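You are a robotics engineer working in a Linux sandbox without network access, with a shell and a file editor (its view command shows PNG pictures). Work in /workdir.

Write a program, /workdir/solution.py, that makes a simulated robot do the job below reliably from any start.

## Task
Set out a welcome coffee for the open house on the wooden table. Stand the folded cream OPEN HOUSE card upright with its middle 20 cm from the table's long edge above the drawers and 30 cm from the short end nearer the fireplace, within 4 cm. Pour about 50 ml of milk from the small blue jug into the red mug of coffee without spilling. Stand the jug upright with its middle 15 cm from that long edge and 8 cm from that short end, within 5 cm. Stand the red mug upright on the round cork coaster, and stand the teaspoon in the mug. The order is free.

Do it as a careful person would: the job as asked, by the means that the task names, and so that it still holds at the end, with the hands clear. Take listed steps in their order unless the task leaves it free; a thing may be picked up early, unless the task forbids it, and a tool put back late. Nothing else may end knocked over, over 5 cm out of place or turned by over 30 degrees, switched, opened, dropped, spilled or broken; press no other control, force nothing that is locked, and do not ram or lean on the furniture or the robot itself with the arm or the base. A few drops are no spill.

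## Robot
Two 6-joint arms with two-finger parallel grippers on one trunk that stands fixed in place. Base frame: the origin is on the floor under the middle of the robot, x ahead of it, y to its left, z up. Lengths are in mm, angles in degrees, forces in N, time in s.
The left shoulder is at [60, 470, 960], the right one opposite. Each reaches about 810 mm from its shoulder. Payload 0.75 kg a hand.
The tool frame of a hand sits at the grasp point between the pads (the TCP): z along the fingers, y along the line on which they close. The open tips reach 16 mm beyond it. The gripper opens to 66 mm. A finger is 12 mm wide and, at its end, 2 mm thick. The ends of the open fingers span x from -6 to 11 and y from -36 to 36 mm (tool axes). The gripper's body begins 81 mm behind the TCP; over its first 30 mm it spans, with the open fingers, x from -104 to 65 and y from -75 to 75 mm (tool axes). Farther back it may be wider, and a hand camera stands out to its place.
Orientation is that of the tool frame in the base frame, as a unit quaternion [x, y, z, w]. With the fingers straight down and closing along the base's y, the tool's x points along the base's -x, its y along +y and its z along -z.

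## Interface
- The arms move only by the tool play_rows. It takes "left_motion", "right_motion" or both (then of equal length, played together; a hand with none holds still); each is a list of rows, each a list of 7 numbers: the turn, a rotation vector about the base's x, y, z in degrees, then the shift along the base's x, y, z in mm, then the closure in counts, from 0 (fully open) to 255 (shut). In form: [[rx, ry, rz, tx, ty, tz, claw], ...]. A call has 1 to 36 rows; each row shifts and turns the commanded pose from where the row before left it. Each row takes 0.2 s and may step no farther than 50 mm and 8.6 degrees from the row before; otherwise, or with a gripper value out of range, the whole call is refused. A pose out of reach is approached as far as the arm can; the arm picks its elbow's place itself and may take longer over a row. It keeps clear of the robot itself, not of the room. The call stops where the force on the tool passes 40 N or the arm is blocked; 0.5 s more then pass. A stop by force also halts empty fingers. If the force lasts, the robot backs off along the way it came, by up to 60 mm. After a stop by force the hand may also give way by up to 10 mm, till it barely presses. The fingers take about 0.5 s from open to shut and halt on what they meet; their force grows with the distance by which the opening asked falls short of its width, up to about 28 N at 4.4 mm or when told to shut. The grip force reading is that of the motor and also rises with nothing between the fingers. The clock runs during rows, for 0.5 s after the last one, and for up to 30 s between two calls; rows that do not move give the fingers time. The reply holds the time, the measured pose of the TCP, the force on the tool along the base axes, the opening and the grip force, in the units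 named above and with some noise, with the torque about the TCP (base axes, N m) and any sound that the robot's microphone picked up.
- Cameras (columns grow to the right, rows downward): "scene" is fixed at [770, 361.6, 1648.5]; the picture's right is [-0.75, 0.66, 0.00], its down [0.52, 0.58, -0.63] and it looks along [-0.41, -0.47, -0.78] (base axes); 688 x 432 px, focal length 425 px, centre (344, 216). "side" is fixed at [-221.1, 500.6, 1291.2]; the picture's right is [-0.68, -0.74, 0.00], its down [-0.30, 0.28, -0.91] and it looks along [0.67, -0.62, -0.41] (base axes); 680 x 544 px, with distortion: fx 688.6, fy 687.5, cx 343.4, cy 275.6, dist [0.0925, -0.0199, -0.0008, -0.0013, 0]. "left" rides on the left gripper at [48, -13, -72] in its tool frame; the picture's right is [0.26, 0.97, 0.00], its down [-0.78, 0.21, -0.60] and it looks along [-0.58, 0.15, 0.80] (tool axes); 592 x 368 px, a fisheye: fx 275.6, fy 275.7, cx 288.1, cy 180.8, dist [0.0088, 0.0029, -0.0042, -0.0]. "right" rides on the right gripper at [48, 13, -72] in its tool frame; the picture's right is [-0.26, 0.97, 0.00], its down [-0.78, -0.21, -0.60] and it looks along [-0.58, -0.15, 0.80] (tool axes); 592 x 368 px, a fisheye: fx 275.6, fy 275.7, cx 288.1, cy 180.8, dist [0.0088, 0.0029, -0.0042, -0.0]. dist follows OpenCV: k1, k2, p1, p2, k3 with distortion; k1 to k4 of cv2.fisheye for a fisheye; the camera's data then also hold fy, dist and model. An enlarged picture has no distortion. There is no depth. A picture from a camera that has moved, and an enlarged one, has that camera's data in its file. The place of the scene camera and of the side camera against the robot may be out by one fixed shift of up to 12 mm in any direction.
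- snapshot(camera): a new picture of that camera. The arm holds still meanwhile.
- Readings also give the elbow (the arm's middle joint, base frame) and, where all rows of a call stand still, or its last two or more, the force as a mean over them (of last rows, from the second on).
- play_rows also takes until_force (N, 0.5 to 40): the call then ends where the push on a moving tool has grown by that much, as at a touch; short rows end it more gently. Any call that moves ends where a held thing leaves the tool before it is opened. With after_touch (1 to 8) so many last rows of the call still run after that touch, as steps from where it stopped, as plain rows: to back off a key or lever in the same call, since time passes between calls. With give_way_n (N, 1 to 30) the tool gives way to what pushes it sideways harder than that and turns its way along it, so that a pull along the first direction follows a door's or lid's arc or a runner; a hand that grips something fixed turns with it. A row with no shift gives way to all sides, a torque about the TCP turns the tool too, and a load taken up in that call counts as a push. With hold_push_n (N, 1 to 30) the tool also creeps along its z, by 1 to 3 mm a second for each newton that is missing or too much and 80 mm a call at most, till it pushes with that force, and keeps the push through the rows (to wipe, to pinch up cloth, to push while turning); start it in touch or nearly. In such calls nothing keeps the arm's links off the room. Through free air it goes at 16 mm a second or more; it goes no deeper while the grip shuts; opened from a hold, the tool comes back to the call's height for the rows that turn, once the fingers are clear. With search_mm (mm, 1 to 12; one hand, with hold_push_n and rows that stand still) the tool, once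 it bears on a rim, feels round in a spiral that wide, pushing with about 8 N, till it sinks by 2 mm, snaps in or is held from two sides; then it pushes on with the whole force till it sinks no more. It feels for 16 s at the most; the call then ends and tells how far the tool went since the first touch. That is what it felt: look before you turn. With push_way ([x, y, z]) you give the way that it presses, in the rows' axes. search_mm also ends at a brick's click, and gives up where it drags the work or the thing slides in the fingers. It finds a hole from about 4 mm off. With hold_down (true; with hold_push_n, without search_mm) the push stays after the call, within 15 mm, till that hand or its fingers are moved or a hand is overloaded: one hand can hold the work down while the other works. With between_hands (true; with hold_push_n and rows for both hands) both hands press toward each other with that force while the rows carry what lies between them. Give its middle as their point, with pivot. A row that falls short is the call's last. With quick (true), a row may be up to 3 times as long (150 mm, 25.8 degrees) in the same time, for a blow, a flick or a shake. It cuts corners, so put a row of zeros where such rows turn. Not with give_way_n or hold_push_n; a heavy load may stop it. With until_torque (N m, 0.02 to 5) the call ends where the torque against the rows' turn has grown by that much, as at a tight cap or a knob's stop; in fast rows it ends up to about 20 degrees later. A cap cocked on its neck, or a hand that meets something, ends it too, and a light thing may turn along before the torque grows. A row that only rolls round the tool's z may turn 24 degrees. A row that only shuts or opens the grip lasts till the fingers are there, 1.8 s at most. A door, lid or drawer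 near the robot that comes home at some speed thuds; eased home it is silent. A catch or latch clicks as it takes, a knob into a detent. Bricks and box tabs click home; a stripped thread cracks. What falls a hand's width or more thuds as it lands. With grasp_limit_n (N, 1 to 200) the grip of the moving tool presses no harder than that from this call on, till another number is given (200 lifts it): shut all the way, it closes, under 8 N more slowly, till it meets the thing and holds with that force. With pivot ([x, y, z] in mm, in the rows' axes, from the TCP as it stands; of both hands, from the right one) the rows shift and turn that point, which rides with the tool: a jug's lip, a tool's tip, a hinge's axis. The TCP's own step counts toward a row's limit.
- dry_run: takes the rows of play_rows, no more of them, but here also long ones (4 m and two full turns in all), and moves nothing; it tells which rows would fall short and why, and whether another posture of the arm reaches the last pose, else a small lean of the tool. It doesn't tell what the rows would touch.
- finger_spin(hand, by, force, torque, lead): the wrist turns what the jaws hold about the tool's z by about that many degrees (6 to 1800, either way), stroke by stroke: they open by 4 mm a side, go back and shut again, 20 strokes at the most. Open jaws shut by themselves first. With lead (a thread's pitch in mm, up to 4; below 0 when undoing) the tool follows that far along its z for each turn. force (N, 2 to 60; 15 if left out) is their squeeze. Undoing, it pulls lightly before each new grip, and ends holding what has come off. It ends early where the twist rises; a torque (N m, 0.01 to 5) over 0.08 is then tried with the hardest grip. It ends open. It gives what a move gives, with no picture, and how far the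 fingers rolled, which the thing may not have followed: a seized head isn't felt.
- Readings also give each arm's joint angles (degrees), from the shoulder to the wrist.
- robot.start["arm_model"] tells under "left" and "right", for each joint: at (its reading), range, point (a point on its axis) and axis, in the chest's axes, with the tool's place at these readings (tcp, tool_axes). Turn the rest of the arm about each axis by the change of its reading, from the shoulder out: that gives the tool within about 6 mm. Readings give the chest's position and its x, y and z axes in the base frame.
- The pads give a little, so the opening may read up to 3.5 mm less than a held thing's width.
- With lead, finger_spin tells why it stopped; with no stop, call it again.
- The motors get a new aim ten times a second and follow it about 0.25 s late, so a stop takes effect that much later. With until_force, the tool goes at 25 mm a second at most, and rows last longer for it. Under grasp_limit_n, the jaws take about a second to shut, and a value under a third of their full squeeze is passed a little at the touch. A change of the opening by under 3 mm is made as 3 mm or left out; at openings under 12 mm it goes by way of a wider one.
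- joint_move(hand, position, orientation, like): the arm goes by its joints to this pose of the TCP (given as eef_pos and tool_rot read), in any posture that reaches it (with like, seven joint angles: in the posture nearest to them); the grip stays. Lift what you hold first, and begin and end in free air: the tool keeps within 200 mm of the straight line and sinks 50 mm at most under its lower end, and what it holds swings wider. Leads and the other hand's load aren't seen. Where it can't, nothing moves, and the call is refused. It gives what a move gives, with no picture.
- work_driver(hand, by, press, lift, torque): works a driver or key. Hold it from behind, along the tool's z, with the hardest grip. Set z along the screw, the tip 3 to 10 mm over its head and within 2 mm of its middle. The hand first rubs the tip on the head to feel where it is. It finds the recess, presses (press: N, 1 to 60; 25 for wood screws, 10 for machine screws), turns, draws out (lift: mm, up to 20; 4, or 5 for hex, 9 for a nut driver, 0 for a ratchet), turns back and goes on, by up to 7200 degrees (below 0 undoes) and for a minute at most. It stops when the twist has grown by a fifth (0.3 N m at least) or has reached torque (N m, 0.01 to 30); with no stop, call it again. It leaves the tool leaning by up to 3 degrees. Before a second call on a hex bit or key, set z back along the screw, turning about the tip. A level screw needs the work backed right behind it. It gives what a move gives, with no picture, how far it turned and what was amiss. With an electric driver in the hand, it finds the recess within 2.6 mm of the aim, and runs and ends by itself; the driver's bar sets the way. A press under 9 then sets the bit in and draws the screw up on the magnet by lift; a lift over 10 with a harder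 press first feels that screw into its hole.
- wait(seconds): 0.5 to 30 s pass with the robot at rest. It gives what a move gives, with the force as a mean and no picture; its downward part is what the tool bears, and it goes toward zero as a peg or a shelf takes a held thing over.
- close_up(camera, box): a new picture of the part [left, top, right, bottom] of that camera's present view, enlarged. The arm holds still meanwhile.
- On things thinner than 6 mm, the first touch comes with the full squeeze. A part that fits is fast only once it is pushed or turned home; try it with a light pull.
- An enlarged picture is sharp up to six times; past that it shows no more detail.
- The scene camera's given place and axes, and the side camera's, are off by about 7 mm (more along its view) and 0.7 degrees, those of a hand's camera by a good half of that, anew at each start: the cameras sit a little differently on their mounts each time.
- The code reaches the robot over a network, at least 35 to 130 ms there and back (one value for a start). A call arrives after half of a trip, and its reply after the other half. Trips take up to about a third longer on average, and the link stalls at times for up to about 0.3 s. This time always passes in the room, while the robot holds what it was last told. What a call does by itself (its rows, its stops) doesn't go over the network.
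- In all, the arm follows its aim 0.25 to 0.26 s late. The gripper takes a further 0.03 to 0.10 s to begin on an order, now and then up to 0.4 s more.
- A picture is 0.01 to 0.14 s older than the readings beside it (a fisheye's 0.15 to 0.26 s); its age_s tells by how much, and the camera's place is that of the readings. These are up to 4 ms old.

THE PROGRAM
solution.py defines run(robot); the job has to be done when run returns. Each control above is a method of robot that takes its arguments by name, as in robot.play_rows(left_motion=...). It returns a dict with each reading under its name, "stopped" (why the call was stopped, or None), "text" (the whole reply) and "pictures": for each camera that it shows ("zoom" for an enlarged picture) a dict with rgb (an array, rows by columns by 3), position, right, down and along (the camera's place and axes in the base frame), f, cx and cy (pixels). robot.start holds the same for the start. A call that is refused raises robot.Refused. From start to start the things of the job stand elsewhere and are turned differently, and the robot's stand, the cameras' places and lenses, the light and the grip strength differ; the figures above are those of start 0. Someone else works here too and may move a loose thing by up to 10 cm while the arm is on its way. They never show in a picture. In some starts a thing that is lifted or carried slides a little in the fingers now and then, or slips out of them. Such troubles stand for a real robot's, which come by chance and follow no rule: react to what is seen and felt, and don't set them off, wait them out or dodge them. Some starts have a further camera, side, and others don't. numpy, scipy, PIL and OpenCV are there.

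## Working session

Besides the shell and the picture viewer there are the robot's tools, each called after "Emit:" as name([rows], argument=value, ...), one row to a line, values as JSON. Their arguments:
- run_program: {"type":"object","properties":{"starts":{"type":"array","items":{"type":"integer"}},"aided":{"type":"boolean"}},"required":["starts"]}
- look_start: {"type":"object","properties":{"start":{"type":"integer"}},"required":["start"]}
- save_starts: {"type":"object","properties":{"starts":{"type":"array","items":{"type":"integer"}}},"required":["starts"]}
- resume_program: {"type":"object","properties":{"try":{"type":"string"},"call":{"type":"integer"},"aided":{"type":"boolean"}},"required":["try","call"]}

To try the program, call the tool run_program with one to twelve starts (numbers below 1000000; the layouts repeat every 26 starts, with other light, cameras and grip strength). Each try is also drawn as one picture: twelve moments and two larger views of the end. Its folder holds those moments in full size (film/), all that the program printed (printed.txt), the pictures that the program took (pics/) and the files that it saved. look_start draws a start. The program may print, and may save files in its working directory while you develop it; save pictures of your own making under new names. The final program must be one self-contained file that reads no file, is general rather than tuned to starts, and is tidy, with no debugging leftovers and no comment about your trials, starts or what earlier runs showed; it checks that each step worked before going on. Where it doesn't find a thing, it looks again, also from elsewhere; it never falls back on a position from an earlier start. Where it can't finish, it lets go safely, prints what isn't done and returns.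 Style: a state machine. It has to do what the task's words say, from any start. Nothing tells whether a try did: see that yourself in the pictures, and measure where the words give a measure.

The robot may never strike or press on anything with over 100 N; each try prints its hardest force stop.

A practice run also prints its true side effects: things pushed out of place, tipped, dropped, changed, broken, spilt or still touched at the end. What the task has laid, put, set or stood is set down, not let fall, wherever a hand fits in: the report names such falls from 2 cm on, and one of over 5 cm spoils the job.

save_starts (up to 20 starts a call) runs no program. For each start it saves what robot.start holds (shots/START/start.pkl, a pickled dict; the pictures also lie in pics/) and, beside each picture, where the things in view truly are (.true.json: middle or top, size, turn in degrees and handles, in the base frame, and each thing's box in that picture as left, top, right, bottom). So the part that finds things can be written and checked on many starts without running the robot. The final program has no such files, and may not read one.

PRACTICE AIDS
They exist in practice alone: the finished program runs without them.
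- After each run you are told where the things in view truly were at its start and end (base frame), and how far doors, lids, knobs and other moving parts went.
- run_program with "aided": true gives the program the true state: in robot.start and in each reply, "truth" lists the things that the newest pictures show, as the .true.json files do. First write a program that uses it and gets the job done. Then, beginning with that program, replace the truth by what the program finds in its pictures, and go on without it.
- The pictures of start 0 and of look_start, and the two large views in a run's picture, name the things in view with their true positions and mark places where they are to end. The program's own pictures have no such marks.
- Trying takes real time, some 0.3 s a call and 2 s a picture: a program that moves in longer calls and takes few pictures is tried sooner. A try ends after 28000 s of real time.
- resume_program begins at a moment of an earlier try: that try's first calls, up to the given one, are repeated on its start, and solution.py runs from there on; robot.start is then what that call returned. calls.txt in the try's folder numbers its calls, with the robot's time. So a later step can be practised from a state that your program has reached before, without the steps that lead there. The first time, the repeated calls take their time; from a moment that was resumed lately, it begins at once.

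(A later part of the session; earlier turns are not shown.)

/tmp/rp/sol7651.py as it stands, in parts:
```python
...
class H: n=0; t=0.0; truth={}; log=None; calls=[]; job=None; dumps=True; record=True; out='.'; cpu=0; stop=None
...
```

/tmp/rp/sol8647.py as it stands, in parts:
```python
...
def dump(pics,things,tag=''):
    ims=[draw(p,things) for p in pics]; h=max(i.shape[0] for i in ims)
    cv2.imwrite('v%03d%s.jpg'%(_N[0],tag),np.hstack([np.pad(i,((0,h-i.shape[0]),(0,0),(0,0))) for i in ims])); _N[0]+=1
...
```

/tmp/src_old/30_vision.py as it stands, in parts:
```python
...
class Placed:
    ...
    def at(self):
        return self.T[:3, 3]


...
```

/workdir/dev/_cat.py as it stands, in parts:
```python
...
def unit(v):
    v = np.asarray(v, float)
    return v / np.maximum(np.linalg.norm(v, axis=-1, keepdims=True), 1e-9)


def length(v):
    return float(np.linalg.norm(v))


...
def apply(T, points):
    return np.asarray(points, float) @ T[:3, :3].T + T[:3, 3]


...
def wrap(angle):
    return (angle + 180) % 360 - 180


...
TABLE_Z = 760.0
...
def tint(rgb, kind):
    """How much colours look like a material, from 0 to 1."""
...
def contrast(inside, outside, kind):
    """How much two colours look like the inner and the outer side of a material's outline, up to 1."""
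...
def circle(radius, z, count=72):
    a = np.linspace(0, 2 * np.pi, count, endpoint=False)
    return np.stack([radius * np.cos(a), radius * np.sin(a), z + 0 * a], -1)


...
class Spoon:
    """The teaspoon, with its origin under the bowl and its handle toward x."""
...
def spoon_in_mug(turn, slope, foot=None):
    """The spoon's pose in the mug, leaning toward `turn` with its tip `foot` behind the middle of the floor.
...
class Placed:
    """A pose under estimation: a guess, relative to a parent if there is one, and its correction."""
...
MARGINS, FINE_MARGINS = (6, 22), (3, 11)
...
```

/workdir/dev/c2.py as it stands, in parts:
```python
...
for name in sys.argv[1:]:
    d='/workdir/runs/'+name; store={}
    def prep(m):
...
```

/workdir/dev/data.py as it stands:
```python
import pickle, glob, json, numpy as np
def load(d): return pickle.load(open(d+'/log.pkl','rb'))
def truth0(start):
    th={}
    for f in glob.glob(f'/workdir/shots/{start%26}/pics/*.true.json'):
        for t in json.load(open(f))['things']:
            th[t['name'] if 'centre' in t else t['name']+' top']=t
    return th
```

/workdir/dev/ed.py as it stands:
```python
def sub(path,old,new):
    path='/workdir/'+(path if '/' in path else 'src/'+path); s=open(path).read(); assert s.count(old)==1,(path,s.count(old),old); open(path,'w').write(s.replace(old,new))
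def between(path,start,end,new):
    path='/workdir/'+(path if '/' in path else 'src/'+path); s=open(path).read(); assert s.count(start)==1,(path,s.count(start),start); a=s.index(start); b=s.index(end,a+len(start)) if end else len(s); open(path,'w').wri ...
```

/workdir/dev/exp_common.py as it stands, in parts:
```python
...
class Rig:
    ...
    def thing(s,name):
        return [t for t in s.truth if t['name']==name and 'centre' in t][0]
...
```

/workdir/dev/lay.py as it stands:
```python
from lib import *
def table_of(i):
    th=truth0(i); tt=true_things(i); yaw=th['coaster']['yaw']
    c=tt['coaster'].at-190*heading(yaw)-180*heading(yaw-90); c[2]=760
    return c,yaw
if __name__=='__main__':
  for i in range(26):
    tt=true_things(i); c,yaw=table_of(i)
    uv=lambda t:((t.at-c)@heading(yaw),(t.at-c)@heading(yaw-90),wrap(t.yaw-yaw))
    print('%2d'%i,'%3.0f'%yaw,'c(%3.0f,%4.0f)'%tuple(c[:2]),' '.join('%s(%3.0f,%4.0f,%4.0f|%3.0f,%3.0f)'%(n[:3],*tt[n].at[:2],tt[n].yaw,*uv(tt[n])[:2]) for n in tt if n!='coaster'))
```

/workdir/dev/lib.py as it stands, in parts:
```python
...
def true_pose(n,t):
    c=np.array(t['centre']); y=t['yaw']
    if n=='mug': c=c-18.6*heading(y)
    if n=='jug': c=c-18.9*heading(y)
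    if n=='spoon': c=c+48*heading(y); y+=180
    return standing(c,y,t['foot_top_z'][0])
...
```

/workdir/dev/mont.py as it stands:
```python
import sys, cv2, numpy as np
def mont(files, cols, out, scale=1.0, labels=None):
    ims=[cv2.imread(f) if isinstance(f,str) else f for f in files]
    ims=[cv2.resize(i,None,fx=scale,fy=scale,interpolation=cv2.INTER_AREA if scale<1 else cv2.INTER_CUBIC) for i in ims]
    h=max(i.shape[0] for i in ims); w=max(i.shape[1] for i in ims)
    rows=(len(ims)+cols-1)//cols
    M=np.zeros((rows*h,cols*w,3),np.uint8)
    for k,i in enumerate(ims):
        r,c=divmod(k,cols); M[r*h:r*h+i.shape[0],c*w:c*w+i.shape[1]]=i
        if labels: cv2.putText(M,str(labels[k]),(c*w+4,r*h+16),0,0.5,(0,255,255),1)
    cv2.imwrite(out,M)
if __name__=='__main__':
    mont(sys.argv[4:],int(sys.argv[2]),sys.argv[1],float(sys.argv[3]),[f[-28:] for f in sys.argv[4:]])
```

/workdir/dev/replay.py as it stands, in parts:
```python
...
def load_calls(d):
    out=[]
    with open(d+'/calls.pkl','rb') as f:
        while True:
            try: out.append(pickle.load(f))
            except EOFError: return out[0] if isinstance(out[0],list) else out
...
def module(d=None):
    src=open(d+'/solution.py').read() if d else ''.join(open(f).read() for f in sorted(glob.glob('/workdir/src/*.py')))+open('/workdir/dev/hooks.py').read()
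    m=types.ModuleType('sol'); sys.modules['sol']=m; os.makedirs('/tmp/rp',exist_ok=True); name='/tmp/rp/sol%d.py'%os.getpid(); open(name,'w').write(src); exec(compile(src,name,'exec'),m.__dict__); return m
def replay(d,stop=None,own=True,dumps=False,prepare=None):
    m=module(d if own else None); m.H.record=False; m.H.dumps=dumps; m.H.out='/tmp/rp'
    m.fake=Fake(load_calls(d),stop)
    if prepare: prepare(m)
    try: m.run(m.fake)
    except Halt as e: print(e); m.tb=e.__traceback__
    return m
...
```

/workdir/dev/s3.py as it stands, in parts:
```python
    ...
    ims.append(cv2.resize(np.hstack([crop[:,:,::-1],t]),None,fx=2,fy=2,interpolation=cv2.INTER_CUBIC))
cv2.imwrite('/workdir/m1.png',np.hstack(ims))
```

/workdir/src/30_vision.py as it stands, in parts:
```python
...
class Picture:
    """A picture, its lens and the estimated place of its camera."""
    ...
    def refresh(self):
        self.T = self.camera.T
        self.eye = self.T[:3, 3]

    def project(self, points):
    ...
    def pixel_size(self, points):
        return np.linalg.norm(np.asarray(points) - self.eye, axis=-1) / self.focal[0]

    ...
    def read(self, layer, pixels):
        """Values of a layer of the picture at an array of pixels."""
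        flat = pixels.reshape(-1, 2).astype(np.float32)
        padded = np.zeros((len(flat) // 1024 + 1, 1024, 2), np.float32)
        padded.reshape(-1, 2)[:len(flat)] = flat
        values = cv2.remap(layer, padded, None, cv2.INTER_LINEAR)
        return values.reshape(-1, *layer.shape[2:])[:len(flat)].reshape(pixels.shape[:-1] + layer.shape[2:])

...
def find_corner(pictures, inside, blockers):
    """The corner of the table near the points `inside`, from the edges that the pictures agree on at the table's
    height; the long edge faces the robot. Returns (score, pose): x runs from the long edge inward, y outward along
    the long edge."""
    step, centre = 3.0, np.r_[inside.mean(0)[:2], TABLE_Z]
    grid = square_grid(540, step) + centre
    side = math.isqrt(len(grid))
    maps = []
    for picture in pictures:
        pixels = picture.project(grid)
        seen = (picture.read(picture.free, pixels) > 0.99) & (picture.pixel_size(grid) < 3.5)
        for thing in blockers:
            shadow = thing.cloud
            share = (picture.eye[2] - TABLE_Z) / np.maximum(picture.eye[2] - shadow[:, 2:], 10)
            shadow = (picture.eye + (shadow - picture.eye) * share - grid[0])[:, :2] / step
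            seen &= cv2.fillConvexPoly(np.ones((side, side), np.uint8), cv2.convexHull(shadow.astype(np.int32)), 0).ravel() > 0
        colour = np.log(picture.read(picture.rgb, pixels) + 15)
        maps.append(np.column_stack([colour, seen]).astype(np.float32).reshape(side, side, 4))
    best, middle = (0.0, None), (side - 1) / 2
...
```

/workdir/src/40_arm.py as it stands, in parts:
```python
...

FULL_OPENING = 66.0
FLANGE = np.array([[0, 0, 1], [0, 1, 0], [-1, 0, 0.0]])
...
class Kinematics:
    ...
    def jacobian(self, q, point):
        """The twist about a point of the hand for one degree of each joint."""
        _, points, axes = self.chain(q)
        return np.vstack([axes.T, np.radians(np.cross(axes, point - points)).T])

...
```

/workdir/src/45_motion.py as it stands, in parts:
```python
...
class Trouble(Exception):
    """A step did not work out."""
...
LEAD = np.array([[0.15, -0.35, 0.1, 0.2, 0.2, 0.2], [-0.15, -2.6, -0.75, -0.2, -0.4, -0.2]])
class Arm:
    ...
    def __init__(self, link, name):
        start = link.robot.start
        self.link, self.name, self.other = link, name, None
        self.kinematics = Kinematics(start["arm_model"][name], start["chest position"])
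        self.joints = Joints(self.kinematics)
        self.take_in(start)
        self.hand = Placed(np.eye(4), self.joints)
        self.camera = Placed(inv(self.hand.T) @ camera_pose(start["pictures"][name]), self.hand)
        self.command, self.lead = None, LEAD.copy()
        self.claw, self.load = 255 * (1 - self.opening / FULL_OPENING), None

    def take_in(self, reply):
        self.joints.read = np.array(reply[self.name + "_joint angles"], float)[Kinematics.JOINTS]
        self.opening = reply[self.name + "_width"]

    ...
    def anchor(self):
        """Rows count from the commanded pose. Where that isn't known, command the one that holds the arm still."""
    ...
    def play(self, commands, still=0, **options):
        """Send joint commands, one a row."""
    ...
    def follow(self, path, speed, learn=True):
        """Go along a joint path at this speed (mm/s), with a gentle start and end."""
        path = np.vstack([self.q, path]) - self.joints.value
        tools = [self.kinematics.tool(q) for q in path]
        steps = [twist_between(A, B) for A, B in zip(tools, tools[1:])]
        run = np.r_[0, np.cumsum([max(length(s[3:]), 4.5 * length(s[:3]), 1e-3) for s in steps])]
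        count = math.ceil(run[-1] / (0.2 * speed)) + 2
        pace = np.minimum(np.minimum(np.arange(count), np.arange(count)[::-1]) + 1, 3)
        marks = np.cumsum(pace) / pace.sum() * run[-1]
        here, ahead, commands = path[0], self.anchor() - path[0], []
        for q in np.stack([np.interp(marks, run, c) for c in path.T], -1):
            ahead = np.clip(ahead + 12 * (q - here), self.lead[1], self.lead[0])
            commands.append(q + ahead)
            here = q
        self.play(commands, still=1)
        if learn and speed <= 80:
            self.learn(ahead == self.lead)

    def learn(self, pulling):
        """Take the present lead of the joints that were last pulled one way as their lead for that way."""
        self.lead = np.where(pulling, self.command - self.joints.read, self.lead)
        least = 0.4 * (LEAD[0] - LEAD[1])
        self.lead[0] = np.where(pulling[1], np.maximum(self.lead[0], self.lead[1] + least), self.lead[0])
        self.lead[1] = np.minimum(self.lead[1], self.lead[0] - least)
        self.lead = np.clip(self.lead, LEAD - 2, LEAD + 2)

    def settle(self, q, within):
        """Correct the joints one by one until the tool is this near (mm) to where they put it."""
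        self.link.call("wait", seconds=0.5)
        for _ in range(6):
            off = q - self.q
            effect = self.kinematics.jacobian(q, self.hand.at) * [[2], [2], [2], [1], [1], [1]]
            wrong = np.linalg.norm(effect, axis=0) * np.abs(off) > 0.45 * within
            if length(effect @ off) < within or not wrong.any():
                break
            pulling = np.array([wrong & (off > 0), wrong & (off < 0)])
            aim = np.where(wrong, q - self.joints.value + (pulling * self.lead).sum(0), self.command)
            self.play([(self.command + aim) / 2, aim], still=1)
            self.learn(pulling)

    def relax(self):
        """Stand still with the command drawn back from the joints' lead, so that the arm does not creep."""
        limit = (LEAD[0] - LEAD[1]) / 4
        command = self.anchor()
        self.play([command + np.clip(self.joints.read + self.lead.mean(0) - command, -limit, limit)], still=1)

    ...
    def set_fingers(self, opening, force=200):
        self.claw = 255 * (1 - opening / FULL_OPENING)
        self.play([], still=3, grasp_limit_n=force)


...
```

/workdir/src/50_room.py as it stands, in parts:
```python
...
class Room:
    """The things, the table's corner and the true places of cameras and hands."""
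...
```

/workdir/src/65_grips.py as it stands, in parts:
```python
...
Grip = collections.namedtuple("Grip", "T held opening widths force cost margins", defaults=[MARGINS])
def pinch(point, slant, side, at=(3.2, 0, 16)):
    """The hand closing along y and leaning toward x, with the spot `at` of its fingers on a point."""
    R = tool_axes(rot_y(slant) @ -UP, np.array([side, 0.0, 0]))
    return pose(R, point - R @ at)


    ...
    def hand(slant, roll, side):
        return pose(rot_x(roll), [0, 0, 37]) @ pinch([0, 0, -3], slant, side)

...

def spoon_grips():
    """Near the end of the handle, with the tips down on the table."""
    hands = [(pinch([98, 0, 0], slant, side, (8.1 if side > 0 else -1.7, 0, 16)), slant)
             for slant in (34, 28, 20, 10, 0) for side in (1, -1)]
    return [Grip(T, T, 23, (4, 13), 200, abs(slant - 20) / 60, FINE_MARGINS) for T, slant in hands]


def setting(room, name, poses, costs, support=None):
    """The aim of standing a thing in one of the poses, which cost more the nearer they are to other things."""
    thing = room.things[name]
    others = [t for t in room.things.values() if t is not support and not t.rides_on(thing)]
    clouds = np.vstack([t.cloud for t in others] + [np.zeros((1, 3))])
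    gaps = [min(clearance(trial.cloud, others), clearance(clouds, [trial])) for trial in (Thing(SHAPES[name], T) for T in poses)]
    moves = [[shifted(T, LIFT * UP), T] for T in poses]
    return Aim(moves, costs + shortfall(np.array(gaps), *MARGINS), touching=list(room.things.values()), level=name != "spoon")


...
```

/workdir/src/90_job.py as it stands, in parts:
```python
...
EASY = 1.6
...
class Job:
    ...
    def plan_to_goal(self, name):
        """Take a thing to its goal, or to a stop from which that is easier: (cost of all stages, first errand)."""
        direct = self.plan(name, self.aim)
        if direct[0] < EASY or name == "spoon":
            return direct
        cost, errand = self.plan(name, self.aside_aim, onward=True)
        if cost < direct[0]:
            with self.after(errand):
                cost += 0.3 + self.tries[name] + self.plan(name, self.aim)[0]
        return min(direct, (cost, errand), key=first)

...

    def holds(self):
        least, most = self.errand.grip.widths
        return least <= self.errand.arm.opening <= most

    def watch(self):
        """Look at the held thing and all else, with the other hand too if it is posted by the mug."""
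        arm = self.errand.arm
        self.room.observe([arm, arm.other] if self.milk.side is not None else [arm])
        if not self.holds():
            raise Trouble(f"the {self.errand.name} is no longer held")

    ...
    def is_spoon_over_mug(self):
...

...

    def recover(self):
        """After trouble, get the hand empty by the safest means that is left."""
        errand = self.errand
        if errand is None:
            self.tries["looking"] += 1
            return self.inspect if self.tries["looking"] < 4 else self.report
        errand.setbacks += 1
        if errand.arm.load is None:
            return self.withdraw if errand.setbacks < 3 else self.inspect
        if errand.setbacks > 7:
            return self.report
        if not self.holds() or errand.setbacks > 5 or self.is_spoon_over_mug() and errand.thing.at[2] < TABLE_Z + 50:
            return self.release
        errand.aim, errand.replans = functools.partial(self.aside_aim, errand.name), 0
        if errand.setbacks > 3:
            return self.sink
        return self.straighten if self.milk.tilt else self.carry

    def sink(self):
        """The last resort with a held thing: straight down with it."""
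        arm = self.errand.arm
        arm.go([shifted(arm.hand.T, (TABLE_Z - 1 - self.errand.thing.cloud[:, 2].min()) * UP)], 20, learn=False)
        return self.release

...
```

```bash
cd /workdir && cat > dev/d1.py <<'EOF'
"""save the pictures of every observe of runs, with the believed mug and the true spoon"""
import sys; sys.path.insert(0,'/workdir/dev')
from replay import *
os.makedirs('/workdir/dev/dips',exist_ok=True)
for name in sys.argv[1:]:
    d='/workdir/runs/'+name; store=[]
    def prep(m):
        old=m.Room.seek_spoon_in_mug
        def f(room,pictures):
            old(room,pictures)
            if 'mug' in room.things and 'spoon' in room.things and room.corner is not None:
                s=room.things['spoon']
                store.append(dict(n=m.H.n,p=[dict(jpg=cv2.imencode('.png',np.clip(p.rgb,0,255).round().astype(np.uint8))[1],free=np.packbits(p.free>0.5),T=p.T,focal=p.focal,centre=p.centre,model=p.model,dist=p.dist) for p in pictures],
                  things={n:t.T for n,t in room.things.items()},dipped=s.parent is room.things['mug'],truth=dict(m.H.truth)))
        m.Room.seek_spoon_in_mug=f
    try: m=replay(d,None,own=True,prepare=prep)
    except Exception as e: print(name,'failed',repr(e)[:80])
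    pickle.dump(store,open('/workdir/dev/dips/%s.pkl'%name,'wb')); print(name,len(store),flush=True)
EOF
df -h /workdir | tail -1
export OMP_NUM_THREADS=1
(nohup python dev/d1.py 020_start57 020_start54 > /tmp/d1a.txt 2>&1 &) ; (nohup python dev/d1.py 020_start59 018_start1 > /tmp/d1b.txt 2>&1 &)
cat > /tmp/e2.py <<'EOF'
import sys; sys.path.insert(0,'/workdir/dev')
from ed import *
sub('30_vision.py','''    maps = []
    for picture in pictures:
        pixels = picture.project(grid)''','''    maps = []
    for picture in pictures:
        picture.refresh()
        pixels = picture.project(grid)''')
# command drift
sub('45_motion.py','''        self.command, self.lead = None, LEAD.copy()
        self.claw''','''        self.reset()
        self.claw''')
sub('45_motion.py','''    def take_in(self, reply):''','''    def reset(self):
        """Forget the command and what has been learnt about its lead."""
        self.command, self.lead = None, LEAD.copy()

    def take_in(self, reply):''')
sub('45_motion.py','''        if learn and speed <= 80:
''','''        if (np.abs(self.command - self.joints.read - LEAD.mean(0)) > (LEAD[0] - LEAD[1]) / 2 + 2.6).any():
            self.reset()
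        elif learn and speed <= 80:
''')
between('45_motion.py','''        for _ in range(6):
            off = q - self.q''','''    def relax''','''        for attempt in range(8):
            off = q - self.q
            effect = self.kinematics.jacobian(q, self.hand.at) * [[2], [2], [2], [1], [1], [1]]
            wrong = np.linalg.norm(effect, axis=0) * np.abs(off) > 0.45 * within
            error = length(effect @ off)
            if error < within or not wrong.any():
                return
            if attempt == 4 and error > 2.5 * within:
                self.reset()
            command, pulling = self.anchor(), np.array([wrong & (off > 0), wrong & (off < 0)])
            aim = np.where(wrong, q - self.joints.value + (pulling * self.lead).sum(0), command)
            self.play([(command + aim) / 2, aim], still=1)
            self.learn(pulling)
        if error > 10:
            raise Trouble(f"the {self.name} arm does not get to its aim")

''')
# grips
between('65_grips.py','def spoon_grips():','def setting','''def spoon_grips():
    """With the tips down on the table, best near the end of the handle. Where room is short they open less."""
    grips = []
    for x, slant, side in itertools.product((98, 106, 88, 72, 55), (34, 28, 20, 10, 0), (1, -1)):
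        T = pinch([x, 0, 0], slant, side, (8.1 if side > 0 else -1.7, 0, 16))
        cost = abs(slant - 20) / 60 + abs(x - 98) / 25
        grips.append(Grip(T, T, 23, (2.5, 13), 200, cost, FINE_MARGINS))
        grips.append(Grip(T, T, 15, (2.5, 13), 200, cost + 0.5, (1.5, 11)))
    return grips


''')
sub('90_job.py','''        if direct[0] < EASY or name == "spoon":''','''        if direct[0] < (np.inf if name == "spoon" else EASY):''')
# holding
sub('90_job.py','''    def holds(self):
        least, most = self.errand.grip.widths
        return least <= self.errand.arm.opening <= most
''','''    def holds(self):
        return self.errand.arm.opening > EMPTY_OPENING
''')
sub('90_job.py','''        if not self.holds():
            arm.set_fingers(grip.opening, grip.force)''','''        if not grip.widths[0] <= arm.opening <= grip.widths[1]:
            arm.set_fingers(grip.opening, grip.force)''')
sub('40_arm.py','FULL_OPENING = 66.0','FULL_OPENING, EMPTY_OPENING = 66.0, 1.0')
between('90_job.py','''    def recover(self):''','''    def sink''','''    def recover(self):
        """After trouble, try once more; then get the hand empty by the safest means that is left."""
        errand = self.errand
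        if errand is None:
            self.tries["looking"] += 1
            return self.inspect if self.tries["looking"] < 4 else self.report
        errand.setbacks, errand.replans = errand.setbacks + 1, 0
        if errand.arm.load is None:
            return self.withdraw if errand.setbacks < 3 else self.inspect
        if errand.setbacks > 9:
            return self.report
        if not self.holds() or errand.setbacks > 7 or self.is_spoon_over_mug() and errand.thing.at[2] < TABLE_Z + 50:
            return self.release
        self.watch()
        if errand.setbacks > 1:
            errand.aim = functools.partial(self.aside_aim, errand.name)
        if errand.setbacks > 5:
            return self.sink
        return self.straighten if self.milk.tilt else self.carry

''')
EOF
python /tmp/e2.py; grep -h "fingers (0" runs/0*/log.txt | awk '{print $NF, $(NF-2)}' | sort -n | head -12
```

```text
/dev/vda        252G  5.7G   76G   7% /
4.4 200)
4.4 200)
4.4 200)
4.6 200)
4.6 200)
4.7 200)
4.8 200)
4.8 200)
5.0 200)
5.1 200)
5.1 200)
5.1 200)
```

```bash
cd /workdir; python - <<'EOF'
import sys; sys.path.insert(0,'dev')
from replay import *
import glob
for d in sorted(glob.glob('runs/0*')):
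    try: calls=load_calls(d)
    except Exception as e: continue
    w=[]
    for c in calls:
        try:
            r=c[2]
            for h in('left','right'):
                if h+'_width' in r: w.append(r[h+'_width'])
        except Exception: pass
    if w: print(d,sorted(set(w))[:8])
EOF
```

```text
runs/018_start1 [0.0, 3.0, 3.3, 4.1, 4.4, 8.1, 16.3, 16.6]
runs/019_start1 [65.9]
runs/019_start2 [65.9]
runs/020_start52 [4.4, 4.8, 4.9, 5.1, 5.3, 5.9, 6.1, 13.5]
runs/020_start54 [4.8, 7.9, 17.8, 18.0, 22.8, 23.0, 23.3, 25.9]
runs/020_start57 [4.2, 4.3, 4.5, 4.6, 5.0, 5.1, 7.7, 8.1]
runs/020_start59 [4.7, 5.1, 8.2, 17.2, 17.6, 22.2, 22.6, 23.0]
runs/020_start63 [4.3, 4.6, 5.0, 18.5, 18.7, 25.4, 25.7, 26.2]
runs/020_start68 [2.0, 4.3, 4.7, 5.1, 5.9, 6.2, 7.4, 16.8]
```

```bash
sleep 420; cat /tmp/d1a.txt /tmp/d1b.txt; ps aux | grep d1.py | head
```

```text
The coffee is set out (49 ml of milk)
020_start57 58
the card is not to be found
no way is found to move the jug
Not done: the card does not stand at its place; the jug has not poured and gone to its place (0 ml of milk)
020_start54 38
The coffee is set out (49 ml of milk)
020_start59 48
lift: the left arm was stopped: stopped in row 6 (left hand): the held thing left the tool; the commanded pose is now the measured one
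carry: the left arm was stopped: stopped in row 8 (left hand): the held thing left the tool; the commanded pose is now the measured one
pour: the level in the mug is not to be seen
The coffee is set out (50 ml of milk)
018_start1 74
agent     9167  0.0  0.0   4320  2676 ?        S    13:28   0:00 grep d1.py
```

```bash
cd /workdir && export OMP_NUM_THREADS=1 && (cd dev; nohup python p3.py "range(26)" > /tmp/p3a.txt 2>&1 &) ; cat > dev/d2.py <<'EOF'
from lib import *
def load(name):
    for s in pickle.load(open('/workdir/dev/dips/%s.pkl'%name,'rb')):
        out=[]
        for d in s['p']:
            p=Picture.__new__(Picture); p.camera=Placed(d['T']); p.rgb=cv2.imdecode(d['jpg'],1).astype(np.float32); h,w=p.rgb.shape[:2]
            p.free=np.unpackbits(d['free'])[:h*w].reshape(h,w).astype(np.float32); p.tints={}
            for k in('focal','centre','model','dist'): setattr(p,k,d[k])
            p.refresh(); out.append(p)
        s['p']=out; yield s
LEANINGS=np.array(list(itertools.product(range(0,360,3),range(16,37,3))))
POSES=np.array([spoon_in_mug(*l) for l in LEANINGS])
def strip(picture,poses,blockers=()):
    x=np.arange(76,115,3.0); half,z=(np.interp(x,*Spoon.stations[:,[0,k]].T) for k in(1,2))
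    spine=poses[:,None,:3,3]+np.einsum('nij,kj->nki',poses[:,:3,:3],np.c_[x,0*x,z])
    across=unit(np.cross(poses[:,None,:3,0],picture.eye-spine))
    wide=np.abs((across*poses[:,None,:3,1]).sum(-1))*half+np.maximum(2.5,1.5*picture.pixel_size(spine))
    pixels=picture.project(spine+across*wide[...,None]*np.array([-1,0,1])[:,None,None,None])
    left,mid,right=picture.read(picture.rgb,pixels); seen=(picture.read(picture.free,pixels)>0.99).all(0)
    return (np.minimum(contrast(mid,left,'shiny'),contrast(mid,right,'shiny'))*(1-tint(mid,'red'))*seen).mean(1),seen.mean(1)
if __name__=='__main__':
  for name in sys.argv[1:]:
    print(name)
    for s in load(name):
        mug=s['things']['mug']; t=s['truth']['teaspoon']; tm=s['truth']['mug']
        inmug=t['foot_top_z'][1]>840 and length((np.array(t['centre'])-true_pose('mug',tm)[:3,3])[:2])<40
        true=wrap(t['yaw']+180-tm['yaw'])
        sc,seen=np.array([strip(p,mug@POSES) for p in s['p']]).transpose(1,0,2); tot=sc.sum(0); k=tot.argmax()
        far=np.abs(wrap(LEANINGS[:,0]-LEANINGS[k,0]))>25; k2=(tot*far).argmax()
        print(s['n'],'IN' if inmug else '--','true %4.0f'%true if inmug else '','best',wrap(LEANINGS[k,0]),LEANINGS[k,1],(100*sc[:,k]).round().astype(int),'second',wrap(LEANINGS[k2,0]),(100*sc[:,k2]).round().astype(int))
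EOF
cd dev && python d2.py 020_start57 020_start54
```

```text
Traceback (most recent call last):
  File "/workdir/dev/d2.py", line 11, in <module>
    LEANINGS=np.array(list(itertools.product(range(0,360,3),range(16,37,3))))
                           ^^^^^^^^^
NameError: name 'itertools' is not defined. Did you forget to import 'itertools'?
```

```bash
cd /workdir/dev && export OMP_NUM_THREADS=1 && cat /tmp/p3a.txt; python d2.py 020_start57 020_start54
```

```text
020_start57
74 --  best -132 34 [ 0 67 18] second 171 [ 0 67  6]
84 --  best -138 34 [ 0 74 15] second 171 [ 0 67  4]
92 --  best -138 34 [ 0 72 15] second 171 [ 0 65  4]
105 --  best -141 34 [ 0 72 15] second 174 [ 0 69  5]
111 IN true  -15 best -144 34 [ 0 75 18] second 6 [ 0 81  2]
116 IN true   18 best -162 34 [ 0 88 12] second -135 [ 0 75 17]
129 IN true   26 best -156 34 [ 0 97 16] second 132 [14  2 84]
135 IN true   26 best 24 34 [76  0 51] second -153 [ 0 99 13]
138 IN true   26 best 21 34 [67 51] second -153 [95 12]
144 IN true   26 best -162 16 [34 98  4] second 21 [22 42 51]
153 IN true   26 best -165 16 [38 96  5] second -138 [17 61 13]
159 IN true   26 best -153 31 [34 98 17] second -126 [16 54 13]
171 IN true   23 best -156 34 [36 92 15] second -129 [16 66 16]
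177 IN true   26 best 24 28 [  0  97 100] second -123 [14 20 98]
183 IN true   26 best -9 31 [48 52 53] second 18 [ 0 68 35]
190 IN true   25 best 45 34 [ 0 65 55] second 12 [ 5 58 28]
196 IN true   25 best 33 34 [ 0 95  7] second -6 [18 43  7]
206 IN true   27 best 39 34 [ 0 99 16] second 6 [ 6 59  5]
212 IN true   26 best 36 34 [  1 100  37] second 9 [17 57  8]
216 IN true   26 best 36 34 [100  49] second 81 [57 26]
223 IN true   26 best 36 34 [  0 100  47] second 81 [ 0 59 25]
233 IN true   26 best 36 34 [  0 100  49] second 78 [ 0 62 23]
241 IN true   26 best 36 34 [  0 100  48] second 81 [ 0 56 25]
248 IN true   26 best 36 34 [ 0 99 46] second 81 [ 0 61 26]
256 IN true   26 best 33 34 [  0 100  45] second 81 [ 0 54 25]
265 IN true   26 best 36 34 [  0 100  57] second 81 [ 0 49 31]
277 IN true   26 best 36 34 [  0 100  52] second 81 [ 0 47 29]
283 IN true   26 best 36 34 [  0 100  50] second 81 [ 0 48 28]
287 IN true   26 best 36 34 [100  50] second 81 [51 27]
293 IN true   26 best 27 25 [ 0  0 67] second 108 [ 0  0 40]
304 IN true   26 best 27 28 [ 0  0 66] second 108 [ 0  0 40]
316 IN true   26 best 27 25 [ 0  0 67] second 108 [ 0  0 41]
323 IN true   26 best 27 25 [ 0  0 67] second 108 [ 0  0 45]
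332 IN true   26 best 36 34 [ 0  0 54] second -51 [26  0 17]
338 IN true   26 best 45 34 [ 0 80 28] second 75 [ 0 56 20]
348 IN true   26 best 36 34 [ 0 69 34] second 75 [ 0 55 18]
354 IN true   26 best 36 34 [  0 100  42] second 78 [ 0 58 22]
357 IN true   26 best 33 34 [100  49] second 81 [58 28]
362 IN true   26 best 33 34 [ 16 100  48] second 81 [13 58 27]
371 IN true   26 best 75 34 [100   0  23] second 30 [49  0 62]
380 IN true   26 best 45 31 [55  0 42] second 84 [59  0 28]
389 IN true   26 best 36 34 [23  0 48] second 108 [ 0  0 39]
401 IN true   26 best 39 31 [74  0  0 52] second 81 [49  0  0 25]
411 IN true   26 best 21 31 [ 0 19  0 67] second 48 [ 0 15  0 35]
420 IN true   26 best 27 28 [ 0 11 85 77] second 84 [90  8 32 28]
432 IN true   26 best 36 34 [  0  30 100  43] second 78 [29  5 41 19]
446 IN true   26 best 36 34 [  0  30 100  44] second 78 [26  5 40 20]
458 IN true   26 best 36 34 [  0  23 100  41] second 78 [13  6 44 18]
472 IN true   26 best 36 34 [  0  26 100  41] second 153 [51  2 31  1]
486 IN true   26 best 39 34 [ 0 17 74 37] second 165 [55  3 15  1]
500 IN true   26 best 42 34 [ 0 12 87 34] second 78 [14 16 37 17]
517 IN true   26 best 39 34 [ 0 16 80 27] second 81 [12 52 21 19]
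535 IN true   26 best 27 28 [ 0 15 48 77] second 93 [25 36 30 22]
547 IN true   26 best 27 31 [65  0 19 59] second 54 [25  0  9 25]
556 IN true   26 best 24 28 [ 0  0  0 67] second 114 [ 0 21  0 38]
573 IN true   26 best 30 28 [ 0  5  0 67] second 114 [ 0 19  0 38]
579 IN true   26 best 30 28 [ 0  0 66] second 105 [16  0 42]
583 IN true   26 best 24 28 [60 62] second 51 [42 20]
020_start54
74 --  best 51 16 [ 0 61 35] second -147 [ 0 21 48]
86 --  best 51 16 [ 0 59 35] second -147 [ 0 22 48]
93 --  best 51 16 [ 0 61 34] second -147 [ 0 21 48]
103 --  best 51 16 [ 0 58 34] second -147 [ 0 25 48]
110 IN true    3 best 51 16 [ 0 64 36] second 78 [ 0 54 23]
119 IN true   -2 best -75 34 [  0 100  10] second -120 [ 0 20 66]
125 IN true   -2 best -6 34 [45 67 67] second -117 [ 3 50 64]
128 IN true   -2 best -87 34 [98 13] second -57 [100   6]
134 IN true   -2 best -3 31 [ 1 63 81] second -87 [24 99 12]
146 IN true   -2 best -3 31 [  0  66 100] second -120 [ 9 46 69]
152 IN true   -2 best -3 31 [  0  80 100] second -120 [ 7 39 76]
163 IN true   -3 best -3 31 [  3  85 100] second -120 [ 9 45 69]
169 IN true   -2 best -3 31 [ 3 78 95] second -48 [28 95  5]
176 IN true   -1 best -3 31 [ 4 55 88] second -51 [ 26 100   8]
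185 IN true   -1 best -3 31 [ 4 58 94] second -54 [ 22 100   9]
191 IN true   -1 best -69 34 [ 7 97 17] second -3 [17 58 40]
194 IN true   -1 best -69 34 [99 14] second -39 [89 11]
200 IN true   -1 best -51 34 [  0 100  17] second -84 [ 0 71  0]
207 IN true   -1 best -57 31 [  0 100   0] second -84 [ 0 73  0]
216 IN true   -1 best -60 34 [  0 100   0] second -33 [ 0 66  0]
225 IN true   -1 best -69 34 [  0 100   0] second -42 [ 0 89  0]
234 IN true   -1 best -72 34 [ 0 95 15] second -39 [ 0 93  9]
241 IN true   -1 best -57 31 [  4 100  11] second 0 [ 0 58 32]
253 IN true   -1 best -63 28 [ 7 94 18] second 0 [ 0 58 33]
263 IN true   -1 best 0 31 [37 57 32] second -57 [  6 100  12]
270 IN true   -1 best -69 34 [100  13] second -42 [93  9]
280 IN true   -1 best -60 31 [  0 100  11] second 3 [ 0 53 34]
290 IN true   -1 best -54 31 [  0 100  10] second 0 [ 0 59 30]
301 IN true   -1 best -57 34 [ 31 100   9] second 0 [26 56 44]
311 IN true   -1 best -54 31 [ 29 100  11] second 0 [23 60 49]
320 IN true   -1 best 0 34 [45 57 43] second -60 [ 37 100   8]
330 IN true   -1 best 0 34 [51 58 42] second -57 [ 34 100  11]
341 IN true   -1 best 0 31 [53 65 31] second -57 [ 28 100  13]
351 IN true   -1 best 0 31 [54 64 31] second -69 [28 97 14]
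360 IN true   -1 best 0 31 [55 61 35] second -54 [  9 100  10]
370 IN true   -1 best 0 31 [55 61 35] second -54 [ 10 100  10]
380 IN true   -1 best 0 31 [63 61 34] second -69 [10 99 15]
390 IN true   -1 best 0 31 [63 61 32] second -69 [  7 100  16]
```

```bash
cd /workdir/dev && export OMP_NUM_THREADS=1 && cat > d3.py <<'EOF'
from d2 import *
ims=[]
for name,ns in (('020_start57',(138,177,216,583)),('020_start54',(128,146,194,390))):
    for s in load(name):
        if s['n'] in ns:
            mug=s['things']['mug']
            for p in s['p'][-2:]:
                sc,_=strip(p,mug@POSES); k=sc.argmax()
                u=p.project(mug[:3,3]+[0,0,80]); r=int(85/p.pixel_size(mug[:3,3]+[0,0,80]))
                def crop(im,sc):
                    M=np.array([[150/r/sc,0,150-(u[0]+.5)*150/r],[0,150/r/sc,150-(u[1]+.5)*150/r]]); return cv2.warpAffine(im,M,(300,300),flags=cv2.INTER_CUBIC)
                im=crop(np.clip(p.rgb[:,:,::-1],0,255).astype(np.uint8),1)
                a=p.project(apply(mug@POSES[k],[[76,0,6],[115,0,2]])); a=(a-u)*150/r+150
                for x in a: cv2.circle(im,tuple(int(v) for v in x),2,(0,255,0),-1)
                cv2.putText(im,'%s %d %.2f'%(name[-2:],s['n'],sc[k]),(4,14),0,0.5,(255,255,0)); ims.append(im)
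cv2.imwrite('/workdir/m1.png',np.vstack([np.hstack(ims[i:i+4]) for i in range(0,16,4)]))
EOF
python d3.py; cat /tmp/p3a.txt
```

```text
(no output)
```

View /workdir/m1.png

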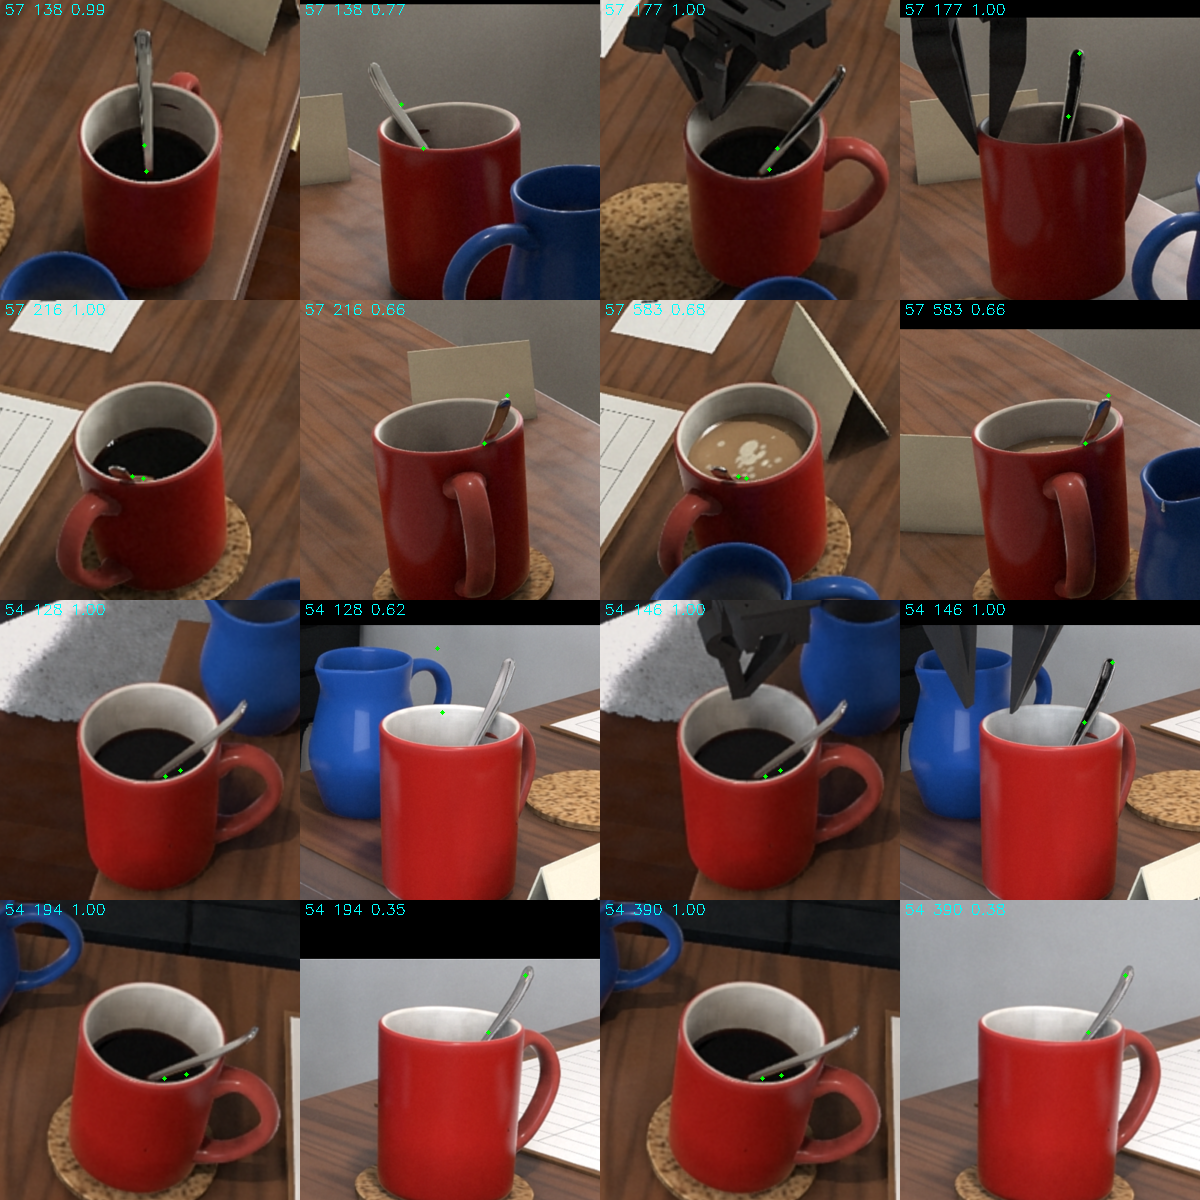

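```bash
cd /workdir/dev && export OMP_NUM_THREADS=1 && python - <<'EOF'
from ed import *
sub('dev/d2.py',"    across=unit(np.cross(poses[:,None,:3,0],picture.eye-spine))\n","    across=np.cross(poses[:,None,:3,0],unit(picture.eye-spine)); shown=(across**2).sum(-1); across=unit(across)\n")
sub('dev/d2.py',"*(1-tint(mid,'red'))*seen)","*(1-tint(mid,'red'))*seen*shown)")
EOF
python d2.py 020_start57 020_start54 020_start59 018_start1 | awk 'NR%2==0 || /start/' | cut -c1-100; cat /tmp/p3a.txt
```

```text
020_start57
74 --  best 84 34 [ 0 15 16] second -132 [ 0  8 15]
92 --  best 84 34 [ 0 13 16] second -132 [ 0  8 15]
111 IN true  -15 best 9 31 [ 0 67  4] second -21 [ 0  9 56]
129 IN true   26 best 126 19 [20  1 36] second 9 [11  0 31]
138 IN true   26 best 21 34 [64 51] second 117 [ 7 44]
153 IN true   26 best -27 25 [25  8  0] second -84 [17 10  3]
171 IN true   23 best -15 19 [44  2  0] second -126 [ 7 12 14]
183 IN true   26 best -9 31 [48  3 39] second 18 [ 0 12 32]
196 IN true   25 best -36 34 [43  6  2] second -9 [32  8  4]
212 IN true   26 best 108 34 [ 6  7 41] second -72 [12 16 17]
223 IN true   26 best 108 34 [ 0 11 41] second 27 [ 0  8 36]
241 IN true   26 best 108 34 [ 0 10 40] second 27 [ 0  8 37]
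256 IN true   26 best 108 34 [ 0 10 43] second 27 [ 0  7 38]
277 IN true   26 best 108 34 [ 0  9 40] second 27 [ 0  8 38]
287 IN true   26 best 108 34 [ 8 41] second 27 [ 8 36]
304 IN true   26 best 108 34 [ 0  0 40] second 33 [ 0  0 39]
323 IN true   26 best 108 34 [ 0  0 45] second 36 [ 0  0 40]
338 IN true   26 best 105 34 [ 0 13 39] second 33 [ 0  0 37]
354 IN true   26 best 108 34 [ 0  8 40] second 27 [ 0  5 34]
362 IN true   26 best 108 34 [ 8  8 39] second 27 [ 3  7 35]
380 IN true   26 best 39 31 [32  0 29] second 108 [ 4  0 39]
401 IN true   26 best 39 31 [51  0  0 31] second 108 [ 3  0  0 42]
420 IN true   26 best 126 16 [16  0  6 44] second 27 [ 0  5  8 42]
446 IN true   26 best 156 31 [32  3  6 28] second 108 [13  4  7 38]
472 IN true   26 best 153 25 [49  1 22  1] second 114 [17  4 12 17]
500 IN true   26 best 159 34 [42  2 23  0] second -126 [21 22  7  1]
535 IN true   26 best 126 16 [17  0  4 46] second 27 [ 0  7  5 42]
556 IN true   26 best 114 34 [ 0  7  0 38] second 36 [ 0  0  0 41]
579 IN true   26 best 105 34 [13  0 41] second 36 [ 0  0 39]
020_start54
86 --  best 51 16 [ 0 45 35] second 78 [ 0 18 28]
103 --  best 51 16 [ 0 44 34] second -147 [ 0 11 34]
119 IN true   -2 best 6 34 [ 2  3 46] second 54 [ 6 31  6]
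128 IN true   -2 best 51 16 [45 36] second 3 [36 31]
146 IN true   -2 best -3 31 [ 0 39 98] second -108 [ 8  2 61]
163 IN true   -3 best -3 31 [ 3 51 97] second -108 [ 8  2 58]
176 IN true   -1 best -3 31 [ 4 32 87] second -66 [ 8  2 52]
191 IN true   -1 best -3 34 [14 34 40] second -30 [14 16 13]
200 IN true   -1 best 0 34 [ 0 35  0] second -39 [ 0 20  9]
216 IN true   -1 best 0 31 [ 0 35  0] second 90 [ 0 23  0]
234 IN true   -1 best 0 31 [ 0 35 34] second -39 [ 0 22  9]
253 IN true   -1 best 0 31 [ 0 35 32] second -39 [ 4 22 10]
270 IN true   -1 best 3 34 [35 34] second -27 [18 12]
290 IN true   -1 best 3 34 [ 0 35 32] second -24 [ 0 21 11]
311 IN true   -1 best 0 31 [14 36 48] second -54 [28 13 10]
330 IN true   -1 best 0 31 [13 37 44] second -57 [29 11  9]
351 IN true   -1 best 3 34 [ 7 38 33] second -39 [ 1 20 11]
370 IN true   -1 best 0 31 [35 36 34] second -39 [10 20 10]
390 IN true   -1 best 0 31 [17 36 32] second -30 [ 8 16 14]
020_start59
74 --  best 174 19 [ 0  8 40] second 87 [ 0  5 24]
93 --  best 177 25 [ 0  9 41] second 87 [ 0  5 22]
115 IN true   16 best -33 34 [ 0 50 13] second -180 [ 0  9 41]
132 IN true   20 best 21 28 [75 45 22] second -177 [13  8 32]
141 IN true   20 best 24 25 [ 0 46  0] second 108 [ 0  3 12]
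160 IN true   20 best 177 16 [ 0 11 40] second 24 [ 0 47  0]
177 IN true   20 best 21 31 [ 0 47  0] second -114 [ 0 14  0]
192 IN true   20 best 21 28 [ 0 45 19] second -87 [ 0  6 27]
201 IN true   20 best 21 28 [44 20] second 177 [12 41]
219 IN true   20 best -87 34 [ 8  0 25] second -126 [15  0 10]
234 IN true   17 best -48 22 [23  0 10] second -90 [ 8  0 22]
251 IN true   22 best -138 25 [ 9  0 56] second -105 [13  0 51]
270 IN true   20 best -114 19 [ 3  0 79] second -72 [16  0 30]
278 IN true   20 best 24 34 [38 41 10] second -114 [ 1  6 75]
299 IN true   20 best -117 25 [ 0  8 72] second 21 [ 3 45 20]
317 IN true   20 best 18 28 [ 0 35 50 11] second -114 [ 0  1  6 83]
339 IN true   20 best 21 31 [ 0 37 64 10] second -27 [ 0 38  4 10]
367 IN true   20 best -180 31 [53  8  4 35] second -150 [36  6 20 18]
393 IN true   20 best -126 31 [20  6 27 20] second 171 [40  9  3 13]
417 IN true   20 best -114 34 [12  3 31 18] second 120 [13 38  0  8]
441 IN true   20 best -156 28 [47  2  9  0] second -102 [16  2 22 15]
466 IN true   20 best 24 31 [ 0 46 58 15] second -27 [ 0 37  4 11]
486 IN true   20 best 24 31 [ 0 42 53 15] second -27 [ 0 39  3 10]
504 IN true   20 best -123 28 [ 0  8 50] second 21 [ 0 41 17]
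018_start1
85 --  best 57 19 [ 0  0 48] second 120 [ 0  9 20]
107 --  best 57 19 [ 0  6 49] second 87 [ 0  9 24]
130 IN true  -12 best 111 22 [46  9  3] second 3 [34  0 17]
139 IN true  -12 best -9 31 [ 1 77] second -51 [10 55]
155 IN true  -12 best -12 31 [ 0  1 71] second -99 [55  7  3]
174 IN true  -16 best -6 34 [ 0  0 71] second -48 [ 2  8 59]
189 IN true  -14 best -57 25 [ 5  6 70] second -15 [ 0  0 78]
204 IN true  -14 best -12 31 [ 0  1 76] second -60 [ 0  4 67]
214 IN true  -14 best -12 31 [ 0  1 74] second -60 [ 0  4 66]
236 IN true  -14 best -15 31 [ 0  0 74] second -60 [ 0  4 65]
253 IN true  -14 best -15 28 [ 0  1 75] second -60 [ 0  4 69]
276 IN true  -14 best -18 28 [ 0  0 77] second -60 [ 0  4 66]
286 IN true  -14 best -12 31 [ 1 77] second -66 [ 7 64]
305 IN true  -14 best -18 28 [ 0  0 76] second 75 [ 0  6 64]
324 IN true  -14 best -18 28 [ 0  1 77] second -66 [ 0  7 63]
335 IN true  -14 best -18 28 [ 0  1 76] second 75 [ 0  7 64]
354 IN true  -14 best -18 28 [ 0  1 76] second 75 [ 0  6 64]
373 IN true  -14 best -24 25 [ 0  1 24] second -54 [ 0  1 20]
384 IN true  -14 best -12 31 [ 1 78] second -66 [ 6 64]
398 IN true  -14 best -15 31 [ 0  0 90] second -66 [ 0  6 65]
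418 IN true  -14 best -15 31 [ 0  0 78] second -66 [ 0  7 65]
442 IN true  -14 best -15 31 [ 3 21  0 78] second -63 [ 3 10  6 60]
472 IN true  -14 best -12 34 [ 0 34  0 88] second -57 [ 0 14  0 65]
507 IN true  -14 best -12 31 [ 0 13  1 74] second -63 [ 0  9  5 64]
538 IN true  -14 best -12 31 [ 0 13  1 74] second 75 [22  0  6 59]
568 IN true  -14 best -15 28 [ 3  0  1 73] second -60 [ 0  0  4 63]
581 IN true  -14 best -12 31 [ 0  1 76] second 75 [ 9  8 59]
590 IN true  -14 best -18 28 [34  0 78] second -66 [ 6  7 65]
611 IN true  -14 best -15 31 [ 0  0 76] second -66 [ 0  7 61]
646 IN true  -14 best -18 28 [ 0 30  0 78] second 75 [ 6  5  6 60]
674 IN true  -14 best -18 28 [ 0 32  0 81] second 78 [ 0  9  5 62]
708 IN true  -14 best -9 34 [ 0 28  1 78] second -75 [ 0 26  0 54]
744 IN true  -14 best -9 34 [ 0 25  1 78] second -66 [ 0 26  0 67]
780 IN true  -14 best -18 28 [ 0 32  0 73] second -60 [ 0 28  0 66]
815 IN true  -14 best -18 28 [ 0  0  0 79] second 75 [ 0  7 10 56]
852 IN true  -14 best -12 31 [ 0  0  1 91] second -60 [15  0  8 57]
862 IN true  -14 best -12 31 [ 1 78] second -60 [ 6 65]
```

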